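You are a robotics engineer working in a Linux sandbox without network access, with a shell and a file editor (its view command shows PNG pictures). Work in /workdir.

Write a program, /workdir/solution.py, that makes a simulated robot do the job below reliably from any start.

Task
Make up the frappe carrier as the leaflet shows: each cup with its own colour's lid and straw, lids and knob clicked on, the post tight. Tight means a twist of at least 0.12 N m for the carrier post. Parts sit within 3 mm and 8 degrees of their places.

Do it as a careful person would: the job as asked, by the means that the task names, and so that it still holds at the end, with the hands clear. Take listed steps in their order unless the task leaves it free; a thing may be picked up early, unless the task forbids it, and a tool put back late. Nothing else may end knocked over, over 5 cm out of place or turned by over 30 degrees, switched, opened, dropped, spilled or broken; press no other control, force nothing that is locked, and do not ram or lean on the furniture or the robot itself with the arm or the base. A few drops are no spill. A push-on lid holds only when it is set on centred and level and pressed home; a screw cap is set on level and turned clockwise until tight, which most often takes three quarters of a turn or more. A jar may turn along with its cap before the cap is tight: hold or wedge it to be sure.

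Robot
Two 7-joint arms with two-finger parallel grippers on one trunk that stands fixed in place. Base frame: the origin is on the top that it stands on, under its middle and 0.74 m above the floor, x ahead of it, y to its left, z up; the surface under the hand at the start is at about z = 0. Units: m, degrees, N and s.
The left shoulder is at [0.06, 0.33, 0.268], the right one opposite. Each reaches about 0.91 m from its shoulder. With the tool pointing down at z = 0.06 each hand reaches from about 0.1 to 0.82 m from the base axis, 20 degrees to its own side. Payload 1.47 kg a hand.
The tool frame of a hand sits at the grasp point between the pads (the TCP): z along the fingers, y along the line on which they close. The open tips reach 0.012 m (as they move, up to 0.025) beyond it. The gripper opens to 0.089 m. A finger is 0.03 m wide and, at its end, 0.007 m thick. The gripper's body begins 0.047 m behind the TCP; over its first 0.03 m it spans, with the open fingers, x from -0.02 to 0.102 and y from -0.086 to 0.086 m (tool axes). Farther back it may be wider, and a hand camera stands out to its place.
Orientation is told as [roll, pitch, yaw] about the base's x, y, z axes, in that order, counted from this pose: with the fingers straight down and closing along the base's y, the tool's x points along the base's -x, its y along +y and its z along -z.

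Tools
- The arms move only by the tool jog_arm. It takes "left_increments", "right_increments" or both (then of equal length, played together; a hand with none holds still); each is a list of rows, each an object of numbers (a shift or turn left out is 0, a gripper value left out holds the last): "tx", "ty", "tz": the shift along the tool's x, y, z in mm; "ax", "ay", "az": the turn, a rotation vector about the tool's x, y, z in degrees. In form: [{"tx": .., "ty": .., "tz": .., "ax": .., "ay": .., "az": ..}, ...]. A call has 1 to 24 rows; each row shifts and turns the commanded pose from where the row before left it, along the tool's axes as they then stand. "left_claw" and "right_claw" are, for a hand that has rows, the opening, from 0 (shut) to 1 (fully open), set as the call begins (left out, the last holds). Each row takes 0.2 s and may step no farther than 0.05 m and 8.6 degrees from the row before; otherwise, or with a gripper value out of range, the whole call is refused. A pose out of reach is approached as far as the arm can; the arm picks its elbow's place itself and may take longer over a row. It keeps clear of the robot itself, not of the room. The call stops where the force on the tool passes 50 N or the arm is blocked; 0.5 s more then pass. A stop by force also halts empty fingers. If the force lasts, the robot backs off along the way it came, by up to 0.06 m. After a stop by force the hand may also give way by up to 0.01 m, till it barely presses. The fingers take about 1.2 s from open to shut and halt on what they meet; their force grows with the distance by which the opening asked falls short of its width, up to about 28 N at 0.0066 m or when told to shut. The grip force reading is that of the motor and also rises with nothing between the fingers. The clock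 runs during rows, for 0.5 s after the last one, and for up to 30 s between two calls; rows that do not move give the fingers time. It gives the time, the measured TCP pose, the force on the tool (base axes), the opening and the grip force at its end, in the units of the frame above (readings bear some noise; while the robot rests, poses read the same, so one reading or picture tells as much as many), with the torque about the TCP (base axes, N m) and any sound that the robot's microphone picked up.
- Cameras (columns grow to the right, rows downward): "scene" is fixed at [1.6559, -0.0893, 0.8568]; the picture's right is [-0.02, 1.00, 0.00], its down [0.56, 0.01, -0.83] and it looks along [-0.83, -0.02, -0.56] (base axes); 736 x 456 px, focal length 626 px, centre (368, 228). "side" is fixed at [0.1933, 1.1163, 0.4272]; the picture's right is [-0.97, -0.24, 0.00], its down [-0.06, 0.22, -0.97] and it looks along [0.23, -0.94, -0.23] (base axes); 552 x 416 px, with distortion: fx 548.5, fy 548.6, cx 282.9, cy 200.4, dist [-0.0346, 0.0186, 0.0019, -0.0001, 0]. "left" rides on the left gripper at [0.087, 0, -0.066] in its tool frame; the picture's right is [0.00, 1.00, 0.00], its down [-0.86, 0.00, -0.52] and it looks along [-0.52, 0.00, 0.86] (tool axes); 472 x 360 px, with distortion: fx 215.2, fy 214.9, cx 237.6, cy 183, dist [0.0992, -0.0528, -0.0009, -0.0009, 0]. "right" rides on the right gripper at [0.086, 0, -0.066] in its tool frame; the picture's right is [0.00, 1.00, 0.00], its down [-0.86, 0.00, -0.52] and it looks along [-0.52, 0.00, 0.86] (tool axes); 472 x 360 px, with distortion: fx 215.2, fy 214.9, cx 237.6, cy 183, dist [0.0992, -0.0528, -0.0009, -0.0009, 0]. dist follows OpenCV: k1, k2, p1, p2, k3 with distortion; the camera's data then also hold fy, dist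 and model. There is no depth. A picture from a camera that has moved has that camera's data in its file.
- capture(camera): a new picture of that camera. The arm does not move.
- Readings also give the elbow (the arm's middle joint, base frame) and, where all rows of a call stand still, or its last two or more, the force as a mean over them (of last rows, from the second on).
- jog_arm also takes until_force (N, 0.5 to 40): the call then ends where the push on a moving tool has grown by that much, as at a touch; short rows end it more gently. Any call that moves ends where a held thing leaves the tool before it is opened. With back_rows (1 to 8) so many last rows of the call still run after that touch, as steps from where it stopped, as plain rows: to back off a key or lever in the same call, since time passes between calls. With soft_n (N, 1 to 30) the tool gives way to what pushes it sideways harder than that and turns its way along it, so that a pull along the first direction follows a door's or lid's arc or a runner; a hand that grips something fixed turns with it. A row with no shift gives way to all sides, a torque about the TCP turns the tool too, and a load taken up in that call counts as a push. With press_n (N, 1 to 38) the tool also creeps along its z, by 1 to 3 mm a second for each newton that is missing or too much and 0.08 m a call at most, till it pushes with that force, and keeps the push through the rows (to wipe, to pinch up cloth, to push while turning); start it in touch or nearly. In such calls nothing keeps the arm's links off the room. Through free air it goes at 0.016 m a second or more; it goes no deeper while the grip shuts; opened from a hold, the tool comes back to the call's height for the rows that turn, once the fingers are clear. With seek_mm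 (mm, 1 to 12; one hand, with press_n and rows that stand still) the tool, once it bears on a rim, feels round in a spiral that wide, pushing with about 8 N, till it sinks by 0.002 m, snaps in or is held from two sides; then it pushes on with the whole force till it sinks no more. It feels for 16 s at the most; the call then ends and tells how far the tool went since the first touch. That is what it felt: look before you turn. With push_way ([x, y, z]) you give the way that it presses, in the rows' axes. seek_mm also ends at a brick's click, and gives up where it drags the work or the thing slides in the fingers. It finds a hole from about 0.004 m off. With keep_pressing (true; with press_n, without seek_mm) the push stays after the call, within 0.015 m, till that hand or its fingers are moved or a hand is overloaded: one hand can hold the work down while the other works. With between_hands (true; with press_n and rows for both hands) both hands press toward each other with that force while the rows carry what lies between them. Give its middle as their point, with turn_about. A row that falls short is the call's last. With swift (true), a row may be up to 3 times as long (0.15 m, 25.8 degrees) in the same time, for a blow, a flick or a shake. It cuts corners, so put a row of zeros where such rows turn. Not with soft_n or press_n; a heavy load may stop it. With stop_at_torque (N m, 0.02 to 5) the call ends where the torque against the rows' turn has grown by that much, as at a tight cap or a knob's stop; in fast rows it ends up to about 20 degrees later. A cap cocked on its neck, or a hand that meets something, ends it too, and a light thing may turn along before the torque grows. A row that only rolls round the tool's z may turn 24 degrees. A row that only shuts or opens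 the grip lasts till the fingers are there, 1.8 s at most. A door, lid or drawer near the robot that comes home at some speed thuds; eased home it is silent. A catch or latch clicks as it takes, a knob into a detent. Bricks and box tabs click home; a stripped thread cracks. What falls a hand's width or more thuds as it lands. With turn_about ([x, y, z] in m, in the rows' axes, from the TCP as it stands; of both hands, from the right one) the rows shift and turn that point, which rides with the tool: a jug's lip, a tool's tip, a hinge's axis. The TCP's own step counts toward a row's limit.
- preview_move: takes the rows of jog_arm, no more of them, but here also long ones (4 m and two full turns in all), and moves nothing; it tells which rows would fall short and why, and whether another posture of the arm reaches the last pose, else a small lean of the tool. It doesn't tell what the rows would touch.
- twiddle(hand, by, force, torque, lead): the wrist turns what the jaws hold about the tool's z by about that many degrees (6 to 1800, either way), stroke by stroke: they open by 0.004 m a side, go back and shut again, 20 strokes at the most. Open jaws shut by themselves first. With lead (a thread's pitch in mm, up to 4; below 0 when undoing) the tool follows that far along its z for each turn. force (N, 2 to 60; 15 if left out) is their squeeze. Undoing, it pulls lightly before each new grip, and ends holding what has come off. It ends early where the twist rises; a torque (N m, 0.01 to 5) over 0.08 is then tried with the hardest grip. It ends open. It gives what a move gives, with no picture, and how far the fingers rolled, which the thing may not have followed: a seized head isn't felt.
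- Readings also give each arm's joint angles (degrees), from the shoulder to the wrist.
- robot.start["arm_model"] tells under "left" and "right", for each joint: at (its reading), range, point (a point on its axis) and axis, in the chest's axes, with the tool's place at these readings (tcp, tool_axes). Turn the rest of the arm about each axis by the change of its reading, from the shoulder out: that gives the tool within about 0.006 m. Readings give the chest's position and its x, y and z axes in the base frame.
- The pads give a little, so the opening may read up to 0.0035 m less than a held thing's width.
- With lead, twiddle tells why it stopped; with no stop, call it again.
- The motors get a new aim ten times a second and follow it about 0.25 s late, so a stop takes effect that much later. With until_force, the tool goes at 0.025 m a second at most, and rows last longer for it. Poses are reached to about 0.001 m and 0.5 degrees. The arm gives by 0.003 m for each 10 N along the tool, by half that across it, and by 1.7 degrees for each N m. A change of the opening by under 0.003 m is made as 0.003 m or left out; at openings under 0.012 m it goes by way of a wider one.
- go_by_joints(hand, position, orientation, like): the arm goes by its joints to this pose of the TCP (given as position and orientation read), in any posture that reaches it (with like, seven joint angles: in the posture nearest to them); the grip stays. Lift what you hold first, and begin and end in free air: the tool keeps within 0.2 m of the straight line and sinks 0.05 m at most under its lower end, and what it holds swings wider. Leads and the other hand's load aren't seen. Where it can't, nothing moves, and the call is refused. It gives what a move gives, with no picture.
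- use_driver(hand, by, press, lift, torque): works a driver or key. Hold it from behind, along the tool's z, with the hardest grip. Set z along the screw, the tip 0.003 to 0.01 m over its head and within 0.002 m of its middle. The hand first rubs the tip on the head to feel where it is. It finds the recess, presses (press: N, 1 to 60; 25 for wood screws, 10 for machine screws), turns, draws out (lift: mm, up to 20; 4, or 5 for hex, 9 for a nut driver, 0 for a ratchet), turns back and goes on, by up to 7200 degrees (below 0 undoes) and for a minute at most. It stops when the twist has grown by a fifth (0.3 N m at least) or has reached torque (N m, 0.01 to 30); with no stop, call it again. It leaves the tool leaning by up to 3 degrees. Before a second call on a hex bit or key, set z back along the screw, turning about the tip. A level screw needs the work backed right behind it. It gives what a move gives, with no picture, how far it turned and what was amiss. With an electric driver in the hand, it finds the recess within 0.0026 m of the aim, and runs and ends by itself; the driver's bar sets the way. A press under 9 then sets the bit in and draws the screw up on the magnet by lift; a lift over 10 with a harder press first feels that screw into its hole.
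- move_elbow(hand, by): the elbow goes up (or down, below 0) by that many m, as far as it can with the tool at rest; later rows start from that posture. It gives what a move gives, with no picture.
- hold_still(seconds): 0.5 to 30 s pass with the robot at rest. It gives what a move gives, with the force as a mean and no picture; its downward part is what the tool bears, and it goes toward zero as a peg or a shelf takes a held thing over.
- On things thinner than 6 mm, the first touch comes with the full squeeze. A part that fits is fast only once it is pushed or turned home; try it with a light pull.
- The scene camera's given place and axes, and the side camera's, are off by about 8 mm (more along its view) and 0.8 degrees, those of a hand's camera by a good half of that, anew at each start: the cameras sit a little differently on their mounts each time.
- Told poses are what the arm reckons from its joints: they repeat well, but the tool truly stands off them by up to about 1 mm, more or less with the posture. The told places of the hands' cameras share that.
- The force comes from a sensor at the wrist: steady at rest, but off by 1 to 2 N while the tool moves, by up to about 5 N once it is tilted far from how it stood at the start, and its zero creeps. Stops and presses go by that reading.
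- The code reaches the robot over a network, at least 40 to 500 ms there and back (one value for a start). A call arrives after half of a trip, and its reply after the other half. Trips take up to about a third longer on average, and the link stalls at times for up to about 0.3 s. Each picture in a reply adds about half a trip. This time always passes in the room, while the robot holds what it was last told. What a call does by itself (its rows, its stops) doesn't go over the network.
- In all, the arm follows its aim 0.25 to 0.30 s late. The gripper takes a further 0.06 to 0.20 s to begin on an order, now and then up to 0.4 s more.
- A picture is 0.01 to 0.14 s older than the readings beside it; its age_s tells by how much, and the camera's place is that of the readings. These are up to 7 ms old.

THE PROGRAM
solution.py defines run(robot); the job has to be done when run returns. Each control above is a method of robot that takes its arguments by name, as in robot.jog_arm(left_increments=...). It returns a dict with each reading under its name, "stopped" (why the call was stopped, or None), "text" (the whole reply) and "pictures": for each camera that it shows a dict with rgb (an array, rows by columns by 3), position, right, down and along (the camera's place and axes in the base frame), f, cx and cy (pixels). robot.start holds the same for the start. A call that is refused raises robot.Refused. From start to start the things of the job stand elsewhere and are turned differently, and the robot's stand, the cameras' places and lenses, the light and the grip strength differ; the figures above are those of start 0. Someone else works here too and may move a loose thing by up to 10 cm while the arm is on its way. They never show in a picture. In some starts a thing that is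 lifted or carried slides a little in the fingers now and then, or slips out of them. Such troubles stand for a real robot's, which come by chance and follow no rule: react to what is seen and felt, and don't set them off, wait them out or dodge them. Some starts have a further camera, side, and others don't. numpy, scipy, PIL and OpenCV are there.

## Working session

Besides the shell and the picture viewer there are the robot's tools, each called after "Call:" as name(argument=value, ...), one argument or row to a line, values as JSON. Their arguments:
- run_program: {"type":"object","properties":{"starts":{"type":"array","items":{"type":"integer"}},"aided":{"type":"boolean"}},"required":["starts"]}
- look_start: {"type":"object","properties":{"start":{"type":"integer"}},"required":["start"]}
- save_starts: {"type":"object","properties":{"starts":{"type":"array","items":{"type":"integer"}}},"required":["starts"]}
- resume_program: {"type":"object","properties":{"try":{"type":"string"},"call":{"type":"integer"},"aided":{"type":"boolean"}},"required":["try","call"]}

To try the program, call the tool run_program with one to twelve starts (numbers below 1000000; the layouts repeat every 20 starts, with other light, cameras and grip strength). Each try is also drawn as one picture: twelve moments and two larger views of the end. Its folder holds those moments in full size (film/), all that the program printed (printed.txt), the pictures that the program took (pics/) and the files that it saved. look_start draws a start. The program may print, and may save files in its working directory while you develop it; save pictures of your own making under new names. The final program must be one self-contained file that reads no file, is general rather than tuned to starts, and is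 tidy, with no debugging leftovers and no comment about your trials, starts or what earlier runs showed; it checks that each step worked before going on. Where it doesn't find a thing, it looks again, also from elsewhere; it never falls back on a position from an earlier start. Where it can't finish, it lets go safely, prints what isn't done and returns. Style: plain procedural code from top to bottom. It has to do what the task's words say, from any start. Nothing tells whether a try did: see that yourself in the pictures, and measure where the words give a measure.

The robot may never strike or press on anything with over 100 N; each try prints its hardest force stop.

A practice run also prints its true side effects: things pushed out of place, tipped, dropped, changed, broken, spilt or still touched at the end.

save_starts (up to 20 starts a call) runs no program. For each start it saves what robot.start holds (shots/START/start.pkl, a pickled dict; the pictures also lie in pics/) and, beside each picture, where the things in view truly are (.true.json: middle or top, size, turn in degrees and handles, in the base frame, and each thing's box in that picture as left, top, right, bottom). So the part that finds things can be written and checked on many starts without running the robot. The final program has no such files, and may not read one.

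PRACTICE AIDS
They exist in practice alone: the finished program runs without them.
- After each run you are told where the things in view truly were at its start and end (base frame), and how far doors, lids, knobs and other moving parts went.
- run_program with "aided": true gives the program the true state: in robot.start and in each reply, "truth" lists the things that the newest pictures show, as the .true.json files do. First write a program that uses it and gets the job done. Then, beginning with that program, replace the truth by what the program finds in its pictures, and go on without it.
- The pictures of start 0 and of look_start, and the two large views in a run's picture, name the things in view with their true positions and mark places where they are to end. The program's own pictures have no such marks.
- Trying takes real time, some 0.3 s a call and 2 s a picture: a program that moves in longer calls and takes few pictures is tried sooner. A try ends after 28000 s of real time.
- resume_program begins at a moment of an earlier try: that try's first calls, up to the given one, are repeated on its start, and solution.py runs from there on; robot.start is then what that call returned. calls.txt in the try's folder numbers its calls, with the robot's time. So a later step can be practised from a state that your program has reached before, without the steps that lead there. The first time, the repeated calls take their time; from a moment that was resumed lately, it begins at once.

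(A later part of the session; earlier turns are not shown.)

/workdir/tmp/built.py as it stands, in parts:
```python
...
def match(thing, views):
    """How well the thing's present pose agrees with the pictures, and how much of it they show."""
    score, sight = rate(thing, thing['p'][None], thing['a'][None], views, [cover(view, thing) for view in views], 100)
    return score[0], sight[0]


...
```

Call:
run_program(
  starts=[12,14,15,16,17,18,19,28,29,30,31,42],
  aided=true,
)

```text
start 12: the program ran to its end; ended at 2407 s after 730 calls; force stops 0; side effects: filter jug was pushed out of place; filter hopper was pushed out of place; picture: runs/014_start12/film.png
truly, at the start (base frame, m): red frappe cup middle [0.668, -0.08, 0.058], turned 64.0 degrees; red drinking straw middle [0.271, 0.09, 0.085], turned 135.0 degrees; blue frappe cup middle [0.617, -0.268, 0.058], turned -52.0 degrees; blue drinking straw middle [0.22, 0.141, 0.085], turned 135.0 degrees; yellow frappe cup middle [0.692, -0.183, 0.058], turned 62.0 degrees; yellow drinking straw middle [0.296, 0.064, 0.085], turned 135.0 degrees; green frappe cup middle [0.554, -0.458, 0.026], turned -38.0 degrees; green drinking straw middle [0.245, 0.115, 0.085], turned 135.0 degrees; milk portion pot middle [0.531, 0.086, 0.022], turned -26.0 degrees; milk portion pot middle [0.441, 0.187, 0.022], turned 88.0 degrees; milk portion pot middle [0.176, 0.091, 0.022], turned -55.0 degrees; milk portion pot middle [0.339, 0.188, 0.022], turned 43.0 degrees; coffee tin middle [0.349, 0.115, 0.042], turned 172.0 degrees; sugar tin middle [0.271, 0.029, 0.042], turned -66.0 degrees; carrier post middle [0.301, -0.039, 0.089], turned 135.0 degrees; carrying knob middle [0.343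, -0.015, 0.025], turned -144.0 degrees
truly, at the end (base frame, m): red frappe cup middle [0.506, -0.167, 0.066], turned 70.0 degrees; red drinking straw middle [0.271, 0.09, 0.085], turned 135.0 degrees; blue frappe cup middle [0.617, -0.268, 0.058], turned -52.0 degrees; blue drinking straw middle [0.22, 0.141, 0.085], turned 135.0 degrees; yellow frappe cup middle [0.569, -0.105, 0.066], turned 57.0 degrees; yellow drinking straw middle [0.296, 0.064, 0.085], turned 135.0 degrees; green frappe cup middle [0.397, 0.127, 0.058], turned 100.0 degrees; green drinking straw middle [0.245, 0.115, 0.085], turned 135.0 degrees; milk portion pot middle [0.624, -0.143, 0.03], turned -14.0 degrees; milk portion pot middle [0.466, 0.016, 0.03], turned -131.0 degrees; milk portion pot middle [0.385, -0.062, 0.035], turned -43.0 degrees; milk portion pot middle [0.333, 0.104, 0.024], turned 36.0 degrees; coffee tin middle [0.585, -0.182, 0.05], turned 105.0 degrees; sugar tin middle [0.324, -0.043, 0.027], turned -172.0 degrees; carrier post middle [0.199, -0.334, 0.01], turned -114.0 degrees; carrying knob middle [0.348, 0.009, 0.025], turned -130.0 degrees
Only 2 of 3 pictures were taken: the arm was stopped: it fell short
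Only 0 of 3 pictures were taken: there is no place to look from
post: there is no way to take the post
post: the fingers did not close on the post
Only 0 of 3 pictures were taken: there is no place to look from
Only 0 of 3 pictures were taken: there is no place to look from
Only 0 of 3 pictures were taken: there is no place to look from
post: there is no way to take the post
FAILED post
FAILED knob
milk pot 4: there is no way to take the milk pot 4
milk pot 4: there is no way to take the milk pot 4
FAILED milk pot 4
sugar tin: there is no way to take the sugar tin
sugar tin: there is no way to take the sugar tin
FAILED sugar tin
FAILED knob
green cup: the arm was stopped: stopped in row 12 (right hand): the held thing left the tool; the commanded pose is now the measured one
FAILED green cup
Stopping: dev time cap
Not done: blue cup, red lid, yellow lid, green lid, blue lid, red straw, yellow straw, green straw, blue straw

start 14: the program ran to its end; ended at 2395 s after 840 calls; force stops 0; side effects: none; picture: runs/014_start14/film.png
truly, at the start (base frame, m): red frappe cup middle [0.622, -0.356, 0.058], turned -37.0 degrees; red drinking straw middle [0.271, 0.09, 0.085], turned 135.0 degrees; blue frappe cup middle [0.54, -0.328, 0.058], turned 35.0 degrees; blue drinking straw middle [0.22, 0.141, 0.085], turned 135.0 degrees; yellow frappe cup middle [0.668, -0.281, 0.058], turned -64.0 degrees; yellow drinking straw middle [0.296, 0.064, 0.085], turned 135.0 degrees; green frappe cup middle [0.461, -0.262, 0.058], turned -113.0 degrees; green drinking straw middle [0.245, 0.115, 0.085], turned 135.0 degrees; milk portion pot middle [0.328, 0.226, 0.022], turned -144.0 degrees; milk portion pot middle [0.318, -0.107, 0.022], turned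 70.0 degrees; milk portion pot middle [0.498, 0.146, 0.022], turned -50.0 degrees; milk portion pot middle [0.18, 0.11, 0.022], turned -151.0 degrees; coffee tin middle [0.343, 0.039, 0.042], turned 133.0 degrees; sugar tin middle [0.396, 0.064, 0.042], turned 135.0 degrees; carrier post middle [0.301, -0.039, 0.089], turned 135.0 degrees; carrying knob middle [0.257, -0.011, 0.025], turned -141.0 degrees
truly, at the end (base frame, m): red frappe cup middle [0.506, -0.165, 0.066], turned -119.0 degrees; red drinking straw middle [0.271, 0.09, 0.085], turned 135.0 degrees; blue frappe cup middle [0.441, -0.098, 0.066], turned 177.0 degrees; blue drinking straw middle [0.22, 0.141, 0.085], turned 135.0 degrees; yellow frappe cup middle [0.569, -0.103, 0.066], turned -51.0 degrees; yellow drinking straw middle [0.296, 0.064, 0.085], turned 135.0 degrees; green frappe cup middle [0.505, -0.038, 0.066], turned -58.0 degrees; green drinking straw middle [0.245, 0.115, 0.085], turned 135.0 degrees; milk portion pot middle [0.467, 0.019, 0.03], turned -157.0 degrees; milk portion pot middle [0.542, -0.218, 0.035], turned -35.0 degrees; milk portion pot middle [0.316, -0.193, 0.016], turned -34.0 degrees; milk portion pot middle [0.387, -0.06, 0.03], turned 58.0 degrees; coffee tin middle [0.583, -0.181, 0.05], turned 156.0 degrees; sugar tin middle [0.428, -0.021, 0.05], turned 174.0 degrees; carrier post middle [0.506, -0.101, 0.109], turned 125.0 degrees; carrying knob middle [0.506, -0.101, 0.195], turned -148.0 degrees
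milk pot 2: the fingers did not close on the milk pot 2
milk pot 2: the fingers did not close on the milk pot 2
milk pot 2: the fingers did not close on the milk pot 2
FAILED milk pot 2
milk pot 3: the arm was stopped: it fell short
FAILED red lid
Stopping: dev time cap
Not done: yellow lid, green lid, blue lid, red straw, yellow straw, green straw, blue straw

start 15: the program ran to its end; ended at 2365 s after 811 calls; force stops 0; side effects: frappe milk0 on the floor; picture: runs/014_start15/film.png
truly, at the start (base frame, m): red frappe cup middle [0.701, -0.173, 0.058], turned 155.0 degrees; red drinking straw middle [0.271, 0.09, 0.085], turned 135.0 degrees; blue frappe cup middle [0.471, -0.344, 0.025], turned 137.0 degrees; blue drinking straw middle [0.22, 0.141, 0.085], turned 135.0 degrees; yellow frappe cup middle [0.697, -0.294, 0.058], turned 133.0 degrees; yellow drinking straw middle [0.296, 0.064, 0.085], turned 135.0 degrees; green frappe cup middle [0.605, -0.378, 0.058], turned -94.0 degrees; green drinking straw middle [0.245, 0.115, 0.085], turned 135.0 degrees; milk portion pot middle [0.508, 0.16, 0.018], turned 61.0 degrees; milk portion pot middle [0.453, 0.125, 0.022], turned 105.0 degrees; milk portion pot middle [0.209, 0.086, 0.022], turned -168.0 degrees; milk portion pot middle [0.359, 0.31, 0.018], turned 14.0 degrees; coffee tin middle [0.343, 0.124, 0.042], turned 135.0 degrees; sugar tin middle [0.323, 0.029, 0.042], turned -35.0 degrees; carrier post middle [0.301, -0.039, 0.089], turned 135.0 degrees; carrying knob middle [0.394, 0.09, 0.025], turned 58.0 degrees
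truly, at the end (base frame, m): red frappe cup middle [0.508, -0.161, 0.066], turned -9.0 degrees; red drinking straw middle [0.271, 0.09, 0.085], turned 135.0 degrees; blue frappe cup middle [0.471, -0.344, 0.025], turned 137.0 degrees; blue drinking straw middle [0.22, 0.141, 0.085], turned 135.0 degrees; yellow frappe cup middle [0.573, -0.102, 0.066], turned 80.0 degrees; yellow drinking straw middle [0.296, 0.064, 0.085], turned 135.0 degrees; green frappe cup middle [0.511, -0.033, 0.066], turned 142.0 degrees; green drinking straw middle [0.245, 0.115, 0.085], turned 135.0 degrees; milk portion pot middle [0.563, 0.491, -0.724], turned 90.0 degrees; milk portion pot middle [0.626, -0.142, 0.03], turned -131.0 degrees; milk portion pot middle [0.392, -0.051, 0.03], turned 80.0 degrees; milk portion pot middle [0.36, 0.311, 0.018], turned 13.0 degrees; coffee tin middle [0.585, -0.179, 0.05], turned 128.0 degrees; sugar tin middle [0.435, -0.014, 0.05], turned 41.0 degrees; carrier post middle [0.509, -0.097, 0.109], turned 137.0 degrees; carrying knob middle [0.509, -0.097, 0.195], turned 67.0 degrees
milk pot 3: the fingers did not close on the milk pot 3
milk pot 3: the fingers did not close on the milk pot 3
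milk pot 3: the fingers did not close on the milk pot 3
milk pot 3: the fingers did not close on the milk pot 3
milk pot 3: the fingers did not close on the milk pot 3
FAILED milk pot 3
milk pot 4: the fingers did not close on the milk pot 4
milk pot 4: the fingers did not close on the milk pot 4
FAILED milk pot 4
Stopping: dev time cap
Not done: blue cup, red lid, yellow lid, green lid, blue lid, red straw, yellow straw, green straw, blue straw

start 16: the program ran to its end; ended at 2391 s after 842 calls; force stops 0; side effects: none; picture: runs/014_start16/film.png
truly, at the start (base frame, m): red frappe cup middle [0.72, -0.158, 0.058], turned -117.0 degrees; red drinking straw middle [0.271, 0.09, 0.085], turned 135.0 degrees; blue frappe cup middle [0.549, -0.349, 0.058], turned -24.0 degrees; blue drinking straw middle [0.22, 0.141, 0.085], turned 135.0 degrees; yellow frappe cup middle [0.486, -0.274, 0.058], turned -180.0 degrees; yellow drinking straw middle [0.296, 0.064, 0.085], turned 135.0 degrees; green frappe cup middle [0.724, -0.311, 0.058], turned 44.0 degrees; green drinking straw middle [0.245, 0.115, 0.085], turned 135.0 degrees; milk portion pot middle [0.315, 0.235, 0.022], turned 20.0 degrees; milk portion pot middle [0.235, 0.068, 0.022], turned -80.0 degrees; milk portion pot middle [0.287, 0.161, 0.022], turned -142.0 degrees; milk portion pot middle [0.165, 0.136, 0.022], turned -45.0 degrees; coffee tin middle [0.343, 0.124, 0.042], turned 135.0 degrees; sugar tin middle [0.396, 0.064, 0.042], turned 135.0 degrees; carrier post middle [0.301, -0.039, 0.089], turned 135.0 degrees; carrying knob middle [0.33, 0.018, 0.025], turned 165.0 degrees
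truly, at the end (base frame, m): red frappe cup middle [0.508, -0.166, 0.066], turned 17.0 degrees; red drinking straw middle [0.271, 0.09, 0.085], turned 135.0 degrees; blue frappe cup middle [0.443, -0.1, 0.066], turned 157.0 degrees; blue drinking straw middle [0.22, 0.141, 0.085], turned 135.0 degrees; yellow frappe cup middle [0.571, -0.102, 0.066], turned -177.0 degrees; yellow drinking straw middle [0.296, 0.064, 0.085], turned 135.0 degrees; green frappe cup middle [0.506, -0.038, 0.066], turned 125.0 degrees; green drinking straw middle [0.245, 0.115, 0.085], turned 135.0 degrees; milk portion pot middle [0.627, -0.141, 0.03], turned -65.0 degrees; milk portion pot middle [0.546, -0.22, 0.03], turned 138.0 degrees; milk portion pot middle [0.466, 0.018, 0.03], turned -104.0 degrees; milk portion pot middle [0.387, -0.063, 0.03], turned 70.0 degrees; coffee tin middle [0.586, -0.181, 0.05], turned 56.0 degrees; sugar tin middle [0.34, 0.041, 0.027], turned 48.0 degrees; carrier post middle [0.507, -0.102, 0.109], turned 143.0 degrees; carrying knob middle [0.507, -0.102, 0.195], turned 84.0 degrees
sugar tin: the arm was stopped: stopped in row 3 (right hand): the held thing left the tool; the commanded pose is now the measured one
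sugar tin: the sugar tin is nowhere to be seen
sugar tin: the sugar tin is nowhere to be seen
sugar tin: the sugar tin is nowhere to be seen
FAILED sugar tin
Stopping: dev time cap
Not done: blue lid, red straw, yellow straw, green straw, blue straw

start 17: the program ran to its end; ended at 2440 s after 858 calls; force stops 0; side effects: frappe milk3 on the floor; picture: runs/014_start17/film.png
truly, at the start (base frame, m): red frappe cup middle [0.659, -0.335, 0.058], turned 62.0 degrees; red drinking straw middle [0.235, 0.054, 0.085], turned 135.0 degrees; blue frappe cup middle [0.492, -0.363, 0.058], turned 32.0 degrees; blue drinking straw middle [0.185, 0.105, 0.085], turned 135.0 degrees; yellow frappe cup middle [0.636, -0.109, 0.058], turned -117.0 degrees; yellow drinking straw middle [0.261, 0.029, 0.085], turned 135.0 degrees; green frappe cup middle [0.598, -0.386, 0.058], turned 55.0 degrees; green drinking straw middle [0.21, 0.08, 0.085], turned 135.0 degrees; milk portion pot middle [0.383, -0.239, 0.022], turned 171.0 degrees; milk portion pot middle [0.433, 0.165, 0.018], turned 12.0 degrees; milk portion pot middle [0.27, 0.15, 0.022], turned -173.0 degrees; milk portion pot middle [0.511, 0.02, 0.022], turned -100.0 degrees; coffee tin middle [0.308, 0.088, 0.042], turned 135.0 degrees; sugar tin middle [0.324, -0.011, 0.042], turned 124.0 degrees; carrier post middle [0.265, -0.074, 0.089], turned 135.0 degrees; carrying knob middle [0.219, -0.028, 0.025], turned 135.0 degrees
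truly, at the end (base frame, m): red frappe cup middle [0.581, -0.307, 0.058], turned -121.0 degrees; red drinking straw middle [0.236, 0.055, 0.085], turned 135.0 degrees; blue frappe cup middle [0.641, -0.428, 0.058], turned -70.0 degrees; blue drinking straw middle [0.185, 0.105, 0.085], turned 135.0 degrees; yellow frappe cup middle [0.533, -0.139, 0.066], turned -173.0 degrees; yellow drinking straw middle [0.261, 0.029, 0.085], turned 135.0 degrees; green frappe cup middle [0.469, -0.074, 0.066], turned -104.0 degrees; green drinking straw middle [0.21, 0.08, 0.085], turned 135.0 degrees; milk portion pot middle [0.477, -0.203, 0.031], turned -107.0 degrees; milk portion pot middle [0.588, -0.177, 0.03], turned 81.0 degrees; milk portion pot middle [0.351, -0.096, 0.03], turned -159.0 degrees; milk portion pot middle [0.896, 0.301, -0.724], turned -169.0 degrees; coffee tin middle [0.548, -0.217, 0.05], turned 130.0 degrees; sugar tin middle [0.391, -0.057, 0.05], turned -163.0 degrees; carrier post middle [0.47, -0.137, 0.109], turned 141.0 degrees; carrying knob middle [0.47, -0.137, 0.195], turned 136.0 degrees
milk pot 2: there is no way to take the milk pot 2
milk pot 2: there is no way to take the milk pot 2
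FAILED milk pot 2
milk pot 4: the fingers did not close on the milk pot 4
milk pot 4: the fingers did not close on the milk pot 4
FAILED milk pot 4
The red cup did not go in; trying again.
The red cup did not go in; trying again.
The red cup did not go in; trying again.
The red cup did not go in; trying again.
The red cup did not go in; trying again.
The red cup did not go in; trying again.
The red cup did not go in; trying again.
The red cup did not go in; trying again.
The red cup did not go in; trying again.
The red cup did not go in; trying again.
The red cup did not go in; trying again.
The red cup did not go in; trying again.
FAILED red cup
blue cup: the arm was stopped: it fell short
blue cup: the arm was stopped: it fell short
blue cup: the arm was stopped: it fell short
blue cup: the arm was stopped: it fell short
blue cup: the arm was stopped: it fell short
FAILED blue cup
Stopping: dev time cap
Not done: red lid, yellow lid, green lid, blue lid, red straw, yellow straw, green straw, blue straw

start 18: the program ran to its end; ended at 2399 s after 846 calls; force stops 0; side effects: none; picture: runs/014_start18/film.png
truly, at the start (base frame, m): red frappe cup middle [0.595, -0.206, 0.058], turned -50.0 degrees; red drinking straw middle [0.2, 0.09, 0.085], turned 135.0 degrees; blue frappe cup middle [0.438, -0.374, 0.038], turned 150.0 degrees; blue drinking straw middle [0.149, 0.141, 0.085], turned 135.0 degrees; yellow frappe cup middle [0.595, -0.329, 0.058], turned 136.0 degrees; yellow drinking straw middle [0.226, 0.064, 0.085], turned 135.0 degrees; green frappe cup middle [0.531, -0.39, 0.058], turned -11.0 degrees; green drinking straw middle [0.175, 0.115, 0.085], turned 135.0 degrees; milk portion pot middle [0.385, 0.147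, 0.022], turned -51.0 degrees; milk portion pot middle [0.22, -0.087, 0.022], turned 48.0 degrees; milk portion pot middle [0.32, 0.25, 0.022], turned -176.0 degrees; milk portion pot middle [0.199, 0.175, 0.022], turned -126.0 degrees; coffee tin middle [0.31, 0.125, 0.042], turned -176.0 degrees; sugar tin middle [0.173, 0.028, 0.042], turned 88.0 degrees; carrier post middle [0.23, -0.039, 0.089], turned 135.0 degrees; carrying knob middle [0.268, 0.045, 0.025], turned -124.0 degrees
truly, at the end (base frame, m): red frappe cup middle [0.435, -0.165, 0.066], turned -160.0 degrees; red drinking straw middle [0.2, 0.09, 0.085], turned 135.0 degrees; blue frappe cup middle [0.372, -0.1, 0.066], turned 131.0 degrees; blue drinking straw middle [0.149, 0.141, 0.085], turned 135.0 degrees; yellow frappe cup middle [0.499, -0.103, 0.066], turned 136.0 degrees; yellow drinking straw middle [0.226, 0.064, 0.085], turned 135.0 degrees; green frappe cup middle [0.433, -0.039, 0.066], turned 38.0 degrees; green drinking straw middle [0.175, 0.115, 0.085], turned 135.0 degrees; milk portion pot middle [0.554, -0.141, 0.03], turned 1.0 degrees; milk portion pot middle [0.474, -0.221, 0.03], turned 43.0 degrees; milk portion pot middle [0.394, 0.017, 0.03], turned -177.0 degrees; milk portion pot middle [0.208, 0.146, 0.024], turned -134.0 degrees; coffee tin middle [0.514, -0.182, 0.05], turned 104.0 degrees; sugar tin middle [0.214, 0.027, 0.027], turned 48.0 degrees; carrier post middle [0.435, -0.102, 0.109], turned 134.0 degrees; carrying knob middle [0.435, -0.102, 0.195], turned -105.0 degrees
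milk pot 3: there is no way to take the milk pot 3
milk pot 3: there is no way to take the milk pot 3
FAILED milk pot 3
sugar tin: the sugar tin is nowhere to be seen
sugar tin: the sugar tin is nowhere to be seen
sugar tin: the sugar tin is nowhere to be seen
FAILED sugar tin
Only 2 of 3 pictures were taken: the arm was stopped: it fell short
Only 2 of 3 pictures were taken: the arm was stopped: it fell short
blue cup: go_by_joints was refused: it found no way there; nothing moved
Stopping: dev time cap
Not done: blue lid, red straw, yellow straw, green straw, blue straw

start 19: the program ran to its end; ended at 2628 s after 979 calls; force stops 0; side effects: none; picture: runs/014_start19/film.png
truly, at the start (base frame, m): red frappe cup middle [0.57, -0.269, 0.058], turned -141.0 degrees; red drinking straw middle [0.2, 0.09, 0.085], turned 135.0 degrees; blue frappe cup middle [0.446, -0.39, 0.052], turned 84.0 degrees; blue drinking straw middle [0.149, 0.141, 0.085], turned 135.0 degrees; yellow frappe cup middle [0.665, -0.3, 0.058], turned 119.0 degrees; yellow drinking straw middle [0.226, 0.064, 0.085], turned 135.0 degrees; green frappe cup middle [0.574, -0.376, 0.058], turned 135.0 degrees; green drinking straw middle [0.175, 0.115, 0.085], turned 135.0 degrees; milk portion pot middle [0.37, 0.187, 0.022], turned -152.0 degrees; milk portion pot middle [0.276, 0.166, 0.022], turned 137.0 degrees; milk portion pot middle [0.157, 0.066, 0.022], turned -99.0 degrees; milk portion pot middle [0.195, 0.192, 0.022], turned 84.0 degrees; coffee tin middle [0.309, 0.06, 0.042], turned 111.0 degrees; sugar tin middle [0.267, -0.001, 0.042], turned -90.0 degrees; carrier post middle [0.23, -0.039, 0.089], turned 135.0 degrees; carrying knob middle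 [0.184, 0.007, 0.025], turned 135.0 degrees
truly, at the end (base frame, m): red frappe cup middle [0.437, -0.169, 0.066], turned 172.0 degrees; red drinking straw middle [0.2, 0.09, 0.085], turned 135.0 degrees; blue frappe cup middle [0.372, -0.104, 0.066], turned -112.0 degrees; blue drinking straw middle [0.149, 0.141, 0.085], turned 135.0 degrees; yellow frappe cup middle [0.499, -0.106, 0.066], turned 129.0 degrees; yellow drinking straw middle [0.226, 0.064, 0.085], turned 135.0 degrees; green frappe cup middle [0.433, -0.042, 0.066], turned -177.0 degrees; green drinking straw middle [0.175, 0.115, 0.085], turned 135.0 degrees; milk portion pot middle [0.554, -0.145, 0.03], turned 68.0 degrees; milk portion pot middle [0.287, 0.128, 0.022], turned -41.0 degrees; milk portion pot middle [0.157, 0.067, 0.022], turned -99.0 degrees; milk portion pot middle [0.474, -0.225, 0.03], turned 155.0 degrees; coffee tin middle [0.514, -0.185, 0.05], turned -138.0 degrees; sugar tin middle [0.355, -0.027, 0.05], turned -84.0 degrees; carrier post middle [0.435, -0.106, 0.109], turned 132.0 degrees; carrying knob middle [0.47, -0.397, 0.016], turned -107.0 degrees
The knob did not go in; trying again.
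FAILED knob
FAILED milk pot 2
milk pot 4: there is no way to take the milk pot 4
milk pot 4: there is no way to take the milk pot 4
FAILED milk pot 4
green lid: there is no way to take the green lid
green lid: there is no way to take the green lid
FAILED green lid
Stopping: dev time cap
Not done: blue lid, red straw, yellow straw, green straw, blue straw

start 28: the program ran to its end; ended at 2430 s after 853 calls; force stops 0; side effects: none; picture: runs/014_start28/film.png
truly, at the start (base frame, m): red frappe cup middle [0.65, -0.34, 0.058], turned 154.0 degrees; red drinking straw middle [0.235, 0.054, 0.085], turned 135.0 degrees; blue frappe cup middle [0.501, -0.364, 0.058], turned 94.0 degrees; blue drinking straw middle [0.185, 0.105, 0.085], turned 135.0 degrees; yellow frappe cup middle [0.38, -0.34, 0.026], turned 141.0 degrees; yellow drinking straw middle [0.261, 0.029, 0.085], turned 135.0 degrees; green frappe cup middle [0.61, -0.411, 0.058], turned 135.0 degrees; green drinking straw middle [0.21, 0.08, 0.085], turned 135.0 degrees; milk portion pot middle [0.577, -0.006, 0.022], turned -63.0 degrees; milk portion pot middle [0.146, 0.029, 0.022], turned -32.0 degrees; milk portion pot middle [0.42, 0.078, 0.022], turned 153.0 degrees; milk portion pot middle [0.317, 0.161, 0.022], turned 74.0 degrees; coffee tin middle [0.308, 0.088, 0.042], turned 135.0 degrees; sugar tin middle [0.333, 0.023, 0.042], turned 0.0 degrees; carrier post middle [0.265, -0.074, 0.089], turned 135.0 degrees; carrying knob middle [0.209, 0.004, 0.025], turned -40.0 degrees
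truly, at the end (base frame, m): red frappe cup middle [0.472, -0.203, 0.066], turned 162.0 degrees; red drinking straw middle [0.235, 0.055, 0.085], turned 135.0 degrees; blue frappe cup middle [0.405, -0.136, 0.066], turned 107.0 degrees; blue drinking straw middle [0.185, 0.105, 0.085], turned 135.0 degrees; yellow frappe cup middle [0.432, -0.379, 0.025], turned 148.0 degrees; yellow drinking straw middle [0.261, 0.029, 0.085], turned 135.0 degrees; green frappe cup middle [0.47, -0.074, 0.066], turned 68.0 degrees; green drinking straw middle [0.21, 0.08, 0.085], turned 135.0 degrees; milk portion pot middle [0.59, -0.177, 0.03], turned -69.0 degrees; milk portion pot middle [0.134, -0.099, 0.016], turned -94.0 degrees; milk portion pot middle [0.431, -0.019, 0.03], turned 152.0 degrees; milk portion pot middle [0.511, -0.256, 0.03], turned 54.0 degrees; coffee tin middle [0.27, 0.09, 0.027], turned 47.0 degrees; sugar tin middle [0.26, 0.193, 0.042], turned 118.0 degrees; carrier post middle [0.189, -0.195, 0.01], turned 135.0 degrees; carrying knob middle [0.209, 0.004, 0.025], turned -40.0 degrees
post: there is no way to take the post
post: the fingers did not close on the post
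post: there is no way to take the post
FAILED post
FAILED knob
milk pot 3: there is no way to take the milk pot 3
milk pot 3: there is no way to take the milk pot 3
FAILED milk pot 3
FAILED sugar tin
coffee tin: there is no way to take the coffee tin
coffee tin: there is no way to take the coffee tin
FAILED coffee tin
yellow cup: what the fingers held doesn't look like the yellow cup
yellow cup: what the fingers held doesn't look like the yellow cup
yellow cup: there is no way to take the yellow cup
yellow cup: there is no way to take the yellow cup
FAILED yellow cup
FAILED yellow lid
Stopping: dev time cap
Not done: red straw, yellow straw, green straw, blue straw

start 29: the program ran to its end; ended at 2343 s after 867 calls; force stops 0; side effects: none; picture: runs/014_start29/film.png
truly, at the start (base frame, m): red frappe cup middle [0.603, -0.061, 0.058], turned -179.0 degrees; red drinking straw middle [0.2, 0.09, 0.085], turned 135.0 degrees; blue frappe cup middle [0.471, -0.331, 0.058], turned 30.0 degrees; blue drinking straw middle [0.149, 0.141, 0.085], turned 135.0 degrees; yellow frappe cup middle [0.381, -0.25, 0.058], turned 131.0 degrees; yellow drinking straw middle [0.226, 0.064, 0.085], turned 135.0 degrees; green frappe cup middle [0.574, -0.376, 0.058], turned 135.0 degrees; green drinking straw middle [0.175, 0.115, 0.085], turned 135.0 degrees; milk portion pot middle [0.183, 0.185, 0.022], turned -114.0 degrees; milk portion pot middle [0.071, 0.116, 0.022], turned -98.0 degrees; milk portion pot middle [0.513, 0.057, 0.022], turned -154.0 degrees; milk portion pot middle [0.111, 0.042, 0.022], turned -81.0 degrees; coffee tin middle [0.272, 0.124, 0.042], turned 135.0 degrees; sugar tin middle [0.354, 0.067, 0.042], turned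 63.0 degrees; carrier post middle [0.23, -0.039, 0.089], turned 135.0 degrees; carrying knob middle [0.253, 0.023, 0.025], turned 74.0 degrees
truly, at the end (base frame, m): red frappe cup middle [0.435, -0.167, 0.066], turned 44.0 degrees; red drinking straw middle [0.2, 0.09, 0.085], turned 135.0 degrees; blue frappe cup middle [0.37, -0.1, 0.066], turned -144.0 degrees; blue drinking straw middle [0.149, 0.141, 0.085], turned 135.0 degrees; yellow frappe cup middle [0.498, -0.103, 0.066], turned 108.0 degrees; yellow drinking straw middle [0.226, 0.065, 0.085], turned 148.0 degrees; green frappe cup middle [0.433, -0.039, 0.066], turned -132.0 degrees; green drinking straw middle [0.175, 0.115, 0.085], turned 135.0 degrees; milk portion pot middle [0.321, 0.084, 0.022], turned -143.0 degrees; milk portion pot middle [0.315, -0.061, 0.03], turned -127.0 degrees; milk portion pot middle [0.474, -0.221, 0.03], turned 63.0 degrees; milk portion pot middle [0.395, 0.017, 0.03], turned 124.0 degrees; coffee tin middle [0.31, 0.131, 0.027], turned 125.0 degrees; sugar tin middle [0.356, -0.024, 0.05], turned 72.0 degrees; carrier post middle [0.435, -0.103, 0.109], turned 133.0 degrees; carrying knob middle [0.435, -0.103, 0.195], turned -106.0 degrees
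milk pot 3: the arm was stopped: it fell short
milk pot 3: the fingers did not close on the milk pot 3
coffee tin: the fingers met something on their way to the coffee tin
coffee tin: the fingers met something on their way to the coffee tin
coffee tin: the fingers met something on their way to the coffee tin
coffee tin: the fingers met something on their way to the coffee tin
coffee tin: the fingers met something on their way to the coffee tin
FAILED coffee tin
Stopping: dev time cap
Not done: yellow lid, green lid, blue lid, red straw, yellow straw, green straw, blue straw

start 30: the program ran to its end; ended at 2344 s after 761 calls; force stops 0; side effects: none; picture: runs/014_start30/film.png
truly, at the start (base frame, m): red frappe cup middle [0.653, -0.293, 0.058], turned -127.0 degrees; red drinking straw middle [0.2, 0.09, 0.085], turned 135.0 degrees; blue frappe cup middle [0.528, -0.307, 0.058], turned 55.0 degrees; blue drinking straw middle [0.149, 0.141, 0.085], turned 135.0 degrees; yellow frappe cup middle [0.341, -0.317, 0.026], turned 136.0 degrees; yellow drinking straw middle [0.226, 0.064, 0.085], turned 135.0 degrees; green frappe cup middle [0.491, -0.457, 0.026], turned 137.0 degrees; green drinking straw middle [0.175, 0.115, 0.085], turned 135.0 degrees; milk portion pot middle [0.313, -0.172, 0.022], turned -150.0 degrees; milk portion pot middle [0.257, 0.244, 0.022], turned -151.0 degrees; milk portion pot middle [0.346, 0.158, 0.022], turned 99.0 degrees; milk portion pot middle [0.105, 0.047, 0.022], turned -139.0 degrees; coffee tin middle [0.259, 0.095, 0.042], turned 109.0 degrees; sugar tin middle [0.28, 0.021, 0.042], turned -134.0 degrees; carrier post middle [0.23, -0.039, 0.089], turned 135.0 degrees; carrying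 knob middle [0.185, -0.003, 0.025], turned 3.0 degrees
truly, at the end (base frame, m): red frappe cup middle [0.438, -0.167, 0.066], turned 91.0 degrees; red drinking straw middle [0.2, 0.09, 0.085], turned 135.0 degrees; blue frappe cup middle [0.528, -0.307, 0.058], turned 55.0 degrees; blue drinking straw middle [0.149, 0.141, 0.085], turned 135.0 degrees; yellow frappe cup middle [0.502, -0.107, 0.066], turned 77.0 degrees; yellow drinking straw middle [0.226, 0.064, 0.085], turned 135.0 degrees; green frappe cup middle [0.491, -0.457, 0.026], turned 137.0 degrees; green drinking straw middle [0.175, 0.115, 0.085], turned 135.0 degrees; milk portion pot middle [0.312, -0.173, 0.022], turned -150.0 degrees; milk portion pot middle [0.38, 0.13, 0.023], turned 27.0 degrees; milk portion pot middle [0.598, -0.098, 0.022], turned 59.0 degrees; milk portion pot middle [0.475, -0.223, 0.03], turned 153.0 degrees; coffee tin middle [0.259, 0.096, 0.042], turned 110.0 degrees; sugar tin middle [0.294, 0.065, 0.027], turned 102.0 degrees; carrier post middle [0.438, -0.103, 0.109], turned 139.0 degrees; carrying knob middle [0.438, -0.103, 0.195], turned 34.0 degrees
milk pot 2: the fingers did not close on the milk pot 2
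milk pot 2: the fingers did not close on the milk pot 2
FAILED milk pot 2
milk pot 3: there is no way to take the milk pot 3
milk pot 3: there is no way to take the milk pot 3
FAILED milk pot 3
sugar tin: the sugar tin is nowhere to be seen
Only 2 of 3 pictures were taken: the arm was stopped: it fell short
sugar tin: the sugar tin is nowhere to be seen
sugar tin: the sugar tin is nowhere to be seen
FAILED sugar tin
coffee tin: the coffee tin is nowhere to be seen
coffee tin: the coffee tin is nowhere to be seen
FAILED coffee tin
Stopping: dev time cap
Not done: green cup, blue cup, red lid, yellow lid, green lid, blue lid, red straw, yellow straw, green straw, blue straw

start 31: the program ran to its end; ended at 2316 s after 802 calls; force stops 0; side effects: none; picture: runs/014_start31/film.png
truly, at the start (base frame, m): red frappe cup middle [0.61, -0.281, 0.058], turned 135.0 degrees; red drinking straw middle [0.235, 0.054, 0.085], turned 135.0 degrees; blue frappe cup middle [0.444, -0.301, 0.058], turned 84.0 degrees; blue drinking straw middle [0.185, 0.105, 0.085], turned 135.0 degrees; yellow frappe cup middle [0.665, -0.353, 0.058], turned -113.0 degrees; yellow drinking straw middle [0.261, 0.029, 0.085], turned 135.0 degrees; green frappe cup middle [0.598, -0.416, 0.058], turned 102.0 degrees; green drinking straw middle [0.21, 0.08, 0.085], turned 135.0 degrees; milk portion pot middle [0.302, -0.162, 0.022], turned -155.0 degrees; milk portion pot middle [0.233, 0.115, 0.022], turned 163.0 degrees; milk portion pot middle [0.114, 0.111, 0.022], turned -123.0 degrees; milk portion pot middle [0.41, 0.085, 0.022], turned 0.0 degrees; coffee tin middle [0.339, 0.057, 0.042], turned 164.0 degrees; sugar tin middle [0.219, -0.043, 0.042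], turned 88.0 degrees; carrier post middle [0.265, -0.074, 0.089], turned 135.0 degrees; carrying knob middle [0.305, -0.007, 0.025], turned 75.0 degrees
truly, at the end (base frame, m): red frappe cup middle [0.361, 0.094, 0.058], turned 11.0 degrees; red drinking straw middle [0.236, 0.055, 0.085], turned 135.0 degrees; blue frappe cup middle [0.444, -0.301, 0.058], turned 84.0 degrees; blue drinking straw middle [0.185, 0.105, 0.085], turned 135.0 degrees; yellow frappe cup middle [0.666, -0.353, 0.058], turned -113.0 degrees; yellow drinking straw middle [0.261, 0.029, 0.085], turned 135.0 degrees; green frappe cup middle [0.598, -0.416, 0.058], turned 102.0 degrees; green drinking straw middle [0.21, 0.08, 0.085], turned 135.0 degrees; milk portion pot middle [0.464, -0.201, 0.031], turned -162.0 degrees; milk portion pot middle [0.438, -0.016, 0.03], turned 25.0 degrees; milk portion pot middle [0.355, -0.089, 0.036], turned 133.0 degrees; milk portion pot middle [0.525, -0.049, 0.024], turned 100.0 degrees; coffee tin middle [0.3, -0.254, 0.019], turned 94.0 degrees; sugar tin middle [0.395, -0.051, 0.05], turned 31.0 degrees; carrier post middle [0.469, -0.137, 0.109], turned 148.0 degrees; carrying knob middle [0.469, -0.137, 0.195], turned -61.0 degrees
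milk pot 2: there is no way to take the milk pot 2
milk pot 2: there is no way to take the milk pot 2
FAILED milk pot 2
milk pot 3: there is no way to take the milk pot 3
milk pot 3: there is no way to take the milk pot 3
FAILED milk pot 3
coffee tin: the coffee tin is nowhere to be seen
FAILED coffee tin
The red cup did not go in; trying again.
The red cup did not go in; trying again.
The red cup did not go in; trying again.
The red cup did not go in; trying again.
The red cup did not go in; trying again.
The red cup did not go in; trying again.
The red cup did not go in; trying again.
The red cup did not go in; trying again.
FAILED red cup
Stopping: dev time cap
Not done: yellow cup, green cup, blue cup, red lid, yellow lid, green lid, blue lid, red straw, yellow straw, green straw, blue straw

start 42: the program ran to its end; ended at 2516 s after 803 calls; force stops 0; side effects: none; picture: runs/014_start42/film.png
truly, at the start (base frame, m): red frappe cup middle [0.508, -0.397, 0.025], turned -40.0 degrees; red drinking straw middle [0.271, 0.09, 0.085], turned 135.0 degrees; blue frappe cup middle [0.435, -0.318, 0.025], turned 131.0 degrees; blue drinking straw middle [0.22, 0.141, 0.085], turned 135.0 degrees; yellow frappe cup middle [0.67, -0.035, 0.058], turned -24.0 degrees; yellow drinking straw middle [0.296, 0.064, 0.085], turned 135.0 degrees; green frappe cup middle [0.63, -0.405, 0.058], turned -123.0 degrees; green drinking straw middle [0.245, 0.115, 0.085], turned 135.0 degrees; milk portion pot middle [0.235, -0.008, 0.022], turned -28.0 degrees; milk portion pot middle [0.57, 0.069, 0.022], turned -148.0 degrees; milk portion pot middle [0.269, 0.186, 0.022], turned -67.0 degrees; milk portion pot middle [0.393, 0.238, 0.022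], turned 42.0 degrees; coffee tin middle [0.343, 0.124, 0.042], turned 135.0 degrees; sugar tin middle [0.383, 0.05, 0.042], turned 41.0 degrees; carrier post middle [0.301, -0.039, 0.089], turned 135.0 degrees; carrying knob middle [0.322, 0.028, 0.025], turned 126.0 degrees
truly, at the end (base frame, m): red frappe cup middle [0.506, -0.166, 0.066], turned 56.0 degrees; red drinking straw middle [0.271, 0.09, 0.085], turned 135.0 degrees; blue frappe cup middle [0.441, -0.099, 0.066], turned 88.0 degrees; blue drinking straw middle [0.22, 0.141, 0.085], turned 135.0 degrees; yellow frappe cup middle [0.569, -0.104, 0.066], turned -40.0 degrees; yellow drinking straw middle [0.296, 0.064, 0.085], turned 135.0 degrees; green frappe cup middle [0.504, -0.038, 0.066], turned -129.0 degrees; green drinking straw middle [0.245, 0.115, 0.085], turned 135.0 degrees; milk portion pot middle [0.546, -0.22, 0.03], turned -19.0 degrees; milk portion pot middle [0.624, -0.141, 0.03], turned -146.0 degrees; milk portion pot middle [0.388, -0.062, 0.03], turned 49.0 degrees; milk portion pot middle [0.467, 0.018, 0.03], turned 46.0 degrees; coffee tin middle [0.585, -0.18, 0.05], turned 124.0 degrees; sugar tin middle [0.427, -0.022, 0.05], turned 43.0 degrees; carrier post middle [0.506, -0.101, 0.109], turned 139.0 degrees; carrying knob middle [0.637, -0.272, 0.025], turned -85.0 degrees
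FAILED knob
red lid: the fingers did not close on the red lid
Stopping: dev time cap
Not done: yellow lid, green lid, blue lid, red straw, yellow straw, green straw, blue straw
```

```bash
cd /workdir
cat > tmp/T.py <<'E'
import sys,glob,re
tot={}
for d in sorted(glob.glob(f'/workdir/runs/{sys.argv[1]}_*')):
    cur=None; o=[]; 
    for l in open(d+'/log.txt'):
        m=re.match(r'\s*(\d+)\s+([\d.]+)\s+(.*)',l)
        if not m: continue
        n,t,x=int(m[1]),float(m[2]),m[3]
        if x.startswith('bring '): cur=dict(name=x[6:].strip(),n=n,t=t,inj=0,slip=0,take=0,ok=True); o.append(cur)
        if x.startswith('END'): end=x
        if not cur: continue
        cur['t1']=t
        if x.startswith('INJECT'): cur['inj']+=1
        if x.startswith('PRINT') and ('slipped' in x or 'left the tool' in x): cur['slip']+=1
        if x.startswith('take '): cur['take']+=1
        if x.startswith('FAILED') and cur['name'] in x: cur['ok']=False
    print(d.split('_')[-1],end,'|',' '.join(f"{'' if c['ok'] else '**'}{c['name'].replace('milk ','').replace(' ','')}@{c['n']}:{c['t1']-c['t']:.0f}s{'i'*c['inj']}{'s'*(c['slip']-c['inj'])}t{c['take']}" for c in o))
    for c in o:
        k=c['name'].split()[1] if ' ' in c['name'] else c['name']; e=tot.setdefault((k,c['slip']>0),[0,0,0]); e[0]+=1; e[1]+=not c['ok']; e[2]+=c['t1']-c['t']
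for k in sorted(tot): print(k,'n %d failed %d mean %.0fs'%(tot[k][0],tot[k][1],tot[k][2]/tot[k][0]))
E
python3 tmp/T.py 014
```

```text
start12 END cpu 697 real 5993 rss 216 | **post@29:471sit4 pot1@153:138sit2 pot2@199:300sist4 pot3@294:184sit3 **pot4@360:207sit3 **sugartin@419:360sit3 coffeetin@510:46st1 redcup@529:125sit2 yellowcup@574:44st1 **greencup@592:446sissst5
start14 END cpu 731 real 6589 rss 205 | post@30:222sit2 knob@82:58st1 pot1@109:312sit5 **pot2@222:453sit5 pot3@359:232sit5 pot4@452:134sit2 sugartin@503:107sit2 coffeetin@547:118sit2 redcup@599:40st1 yellowcup@618:36st1 greencup@636:65st1 bluecup@662:73st1 **redlid@691:461sit6
start15 END cpu 823 real 6508 rss 206 | post@29:221sit2 knob@81:129sst2 pot1@134:177sist3 pot2@205:44st1 **pot3@225:461sit6 **pot4@367:398sit3 sugartin@481:112sit2 pot3@526:200sst2 coffeetin@588:110sit2 redcup@634:243sist4 yellowcup@727:36st1 greencup@745:153sit3
start16 END cpu 746 real 6600 rss 206 | post@30:151st1 knob@52:146sit2 pot1@108:129sit2 pot2@157:277sit4 pot3@251:43st1 pot4@271:271sit4 **sugartin@371:413sisst4 coffeetin@487:116sit2 redcup@533:125sit2 yellowcup@580:86st1 greencup@616:121sit2 bluecup@662:78st1 redlid@695:109sit2 yellowlid@745:123sit2 greenlid@794:123sit2
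start17 END cpu 787 real 6984 rss 209 | post@29:151st1 knob@52:126sit2 pot1@111:285sit4 **pot2@206:263sit3 pot3@270:121sit2 **pot4@320:409st2 sugartin@426:37st1 coffeetin@444:61st1 **redcup@470:454sit6 yellowcup@680:102sit2 greencup@724:114sit2 **bluecup@769:241sit3
start18 END cpu 692 real 6722 rss 230 | post@30:153st1 knob@53:54st1 pot1@79:144sit2 pot2@132:110sit2 **pot3@176:183sit3 pot4@235:64st1 **sugartin@261:486sit3 coffeetin@394:161sit3 redcup@460:39st1 yellowcup@480:32sit1 greencup@495:238sit4 bluecup@585:348sit6 redlid@719:49st1 yellowlid@742:115sit2 greenlid@790:137sit2
start19 END cpu 747 real 7142 rss 212 | post@29:152st1 **knob@53:434sit4 pot1@235:243sit4 **pot2@325:411sit6 pot3@489:38st1 **pot4@508:95st2 sugartin@538:33st1 coffeetin@556:156sit3 redcup@620:38st1 yellowcup@639:46st1 greencup@659:115sit2 bluecup@706:141sit2 redlid@761:190sist3 yellowlid@838:113sit2 **greenlid@886:341sit4
start28 END cpu 828 real 6582 rss 210 | **post@29:258sit4 pot1@116:63st1 pot2@141:113sit2 **pot3@186:257sit3 pot4@255:43st1 **sugartin@274:423sist6 **coffeetin@418:161sit3 redcup@473:37st1 **yellowcup@491:352sit5 greencup@597:158sit3 bluecup@659:52sit1 redlid@679:136sit2 greenlid@733:148sit3 bluelid@796:150sit2
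start29 END cpu 688 real 6622 rss 202 | post@31:214sit2 knob@82:303sit5 pot1@202:245sit4 pot2@295:291sist4 pot3@402:294sit5 pot4@510:112sit2 sugartin@557:34st1 **coffeetin@575:368sit7 redcup@693:106sit2 yellowcup@739:61st1 greencup@766:38st1 bluecup@785:72st1 redlid@815:118sit2
start30 END cpu 792 real 6327 rss 223 | post@28:217sit2 knob@80:355sit5 pot1@210:38st1 **pot2@228:404sit4 **pot3@344:160st2 pot4@395:142sit2 **sugartin@452:342sit3 **coffeetin@554:277st2 redcup@635:143sit2 yellowcup@690:180sit3
start31 END cpu 711 real 6390 rss 202 | post@29:239sit2 knob@92:204sit3 pot1@172:124sit2 **pot2@220:323sist4 **pot3@319:187sit3 pot4@378:327sit5 sugartin@492:39st1 **coffeetin@510:409sit2 **redcup@633:385sit5
start42 END cpu 715 real 6797 rss 208 | post@30:239sit2 **knob@83:386sist5 pot1@197:73st1 pot2@224:132sit2 pot3@269:338sit4 pot4@372:43st1 sugartin@390:41st1 coffeetin@408:47st1 redcup@427:240sit3 yellowcup@504:149sit2 greencup@556:186sit3 bluecup@620:320sist4 redlid@725:232sit3
('cup', False) n 15 failed 0 mean 53s
('cup', True) n 26 failed 5 mean 203s
('knob', False) n 2 failed 0 mean 56s
('knob', True) n 8 failed 2 mean 260s
('lid', False) n 1 failed 0 mean 49s
('lid', True) n 14 failed 2 mean 178s
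('post', False) n 4 failed 0 mean 152s
('post', True) n 8 failed 2 mean 260s
('pot', False) n 12 failed 3 mean 93s
('pot', True) n 37 failed 11 mean 241s
('tin', False) n 9 failed 1 mean 68s
('tin', True) n 15 failed 8 mean 256s
```

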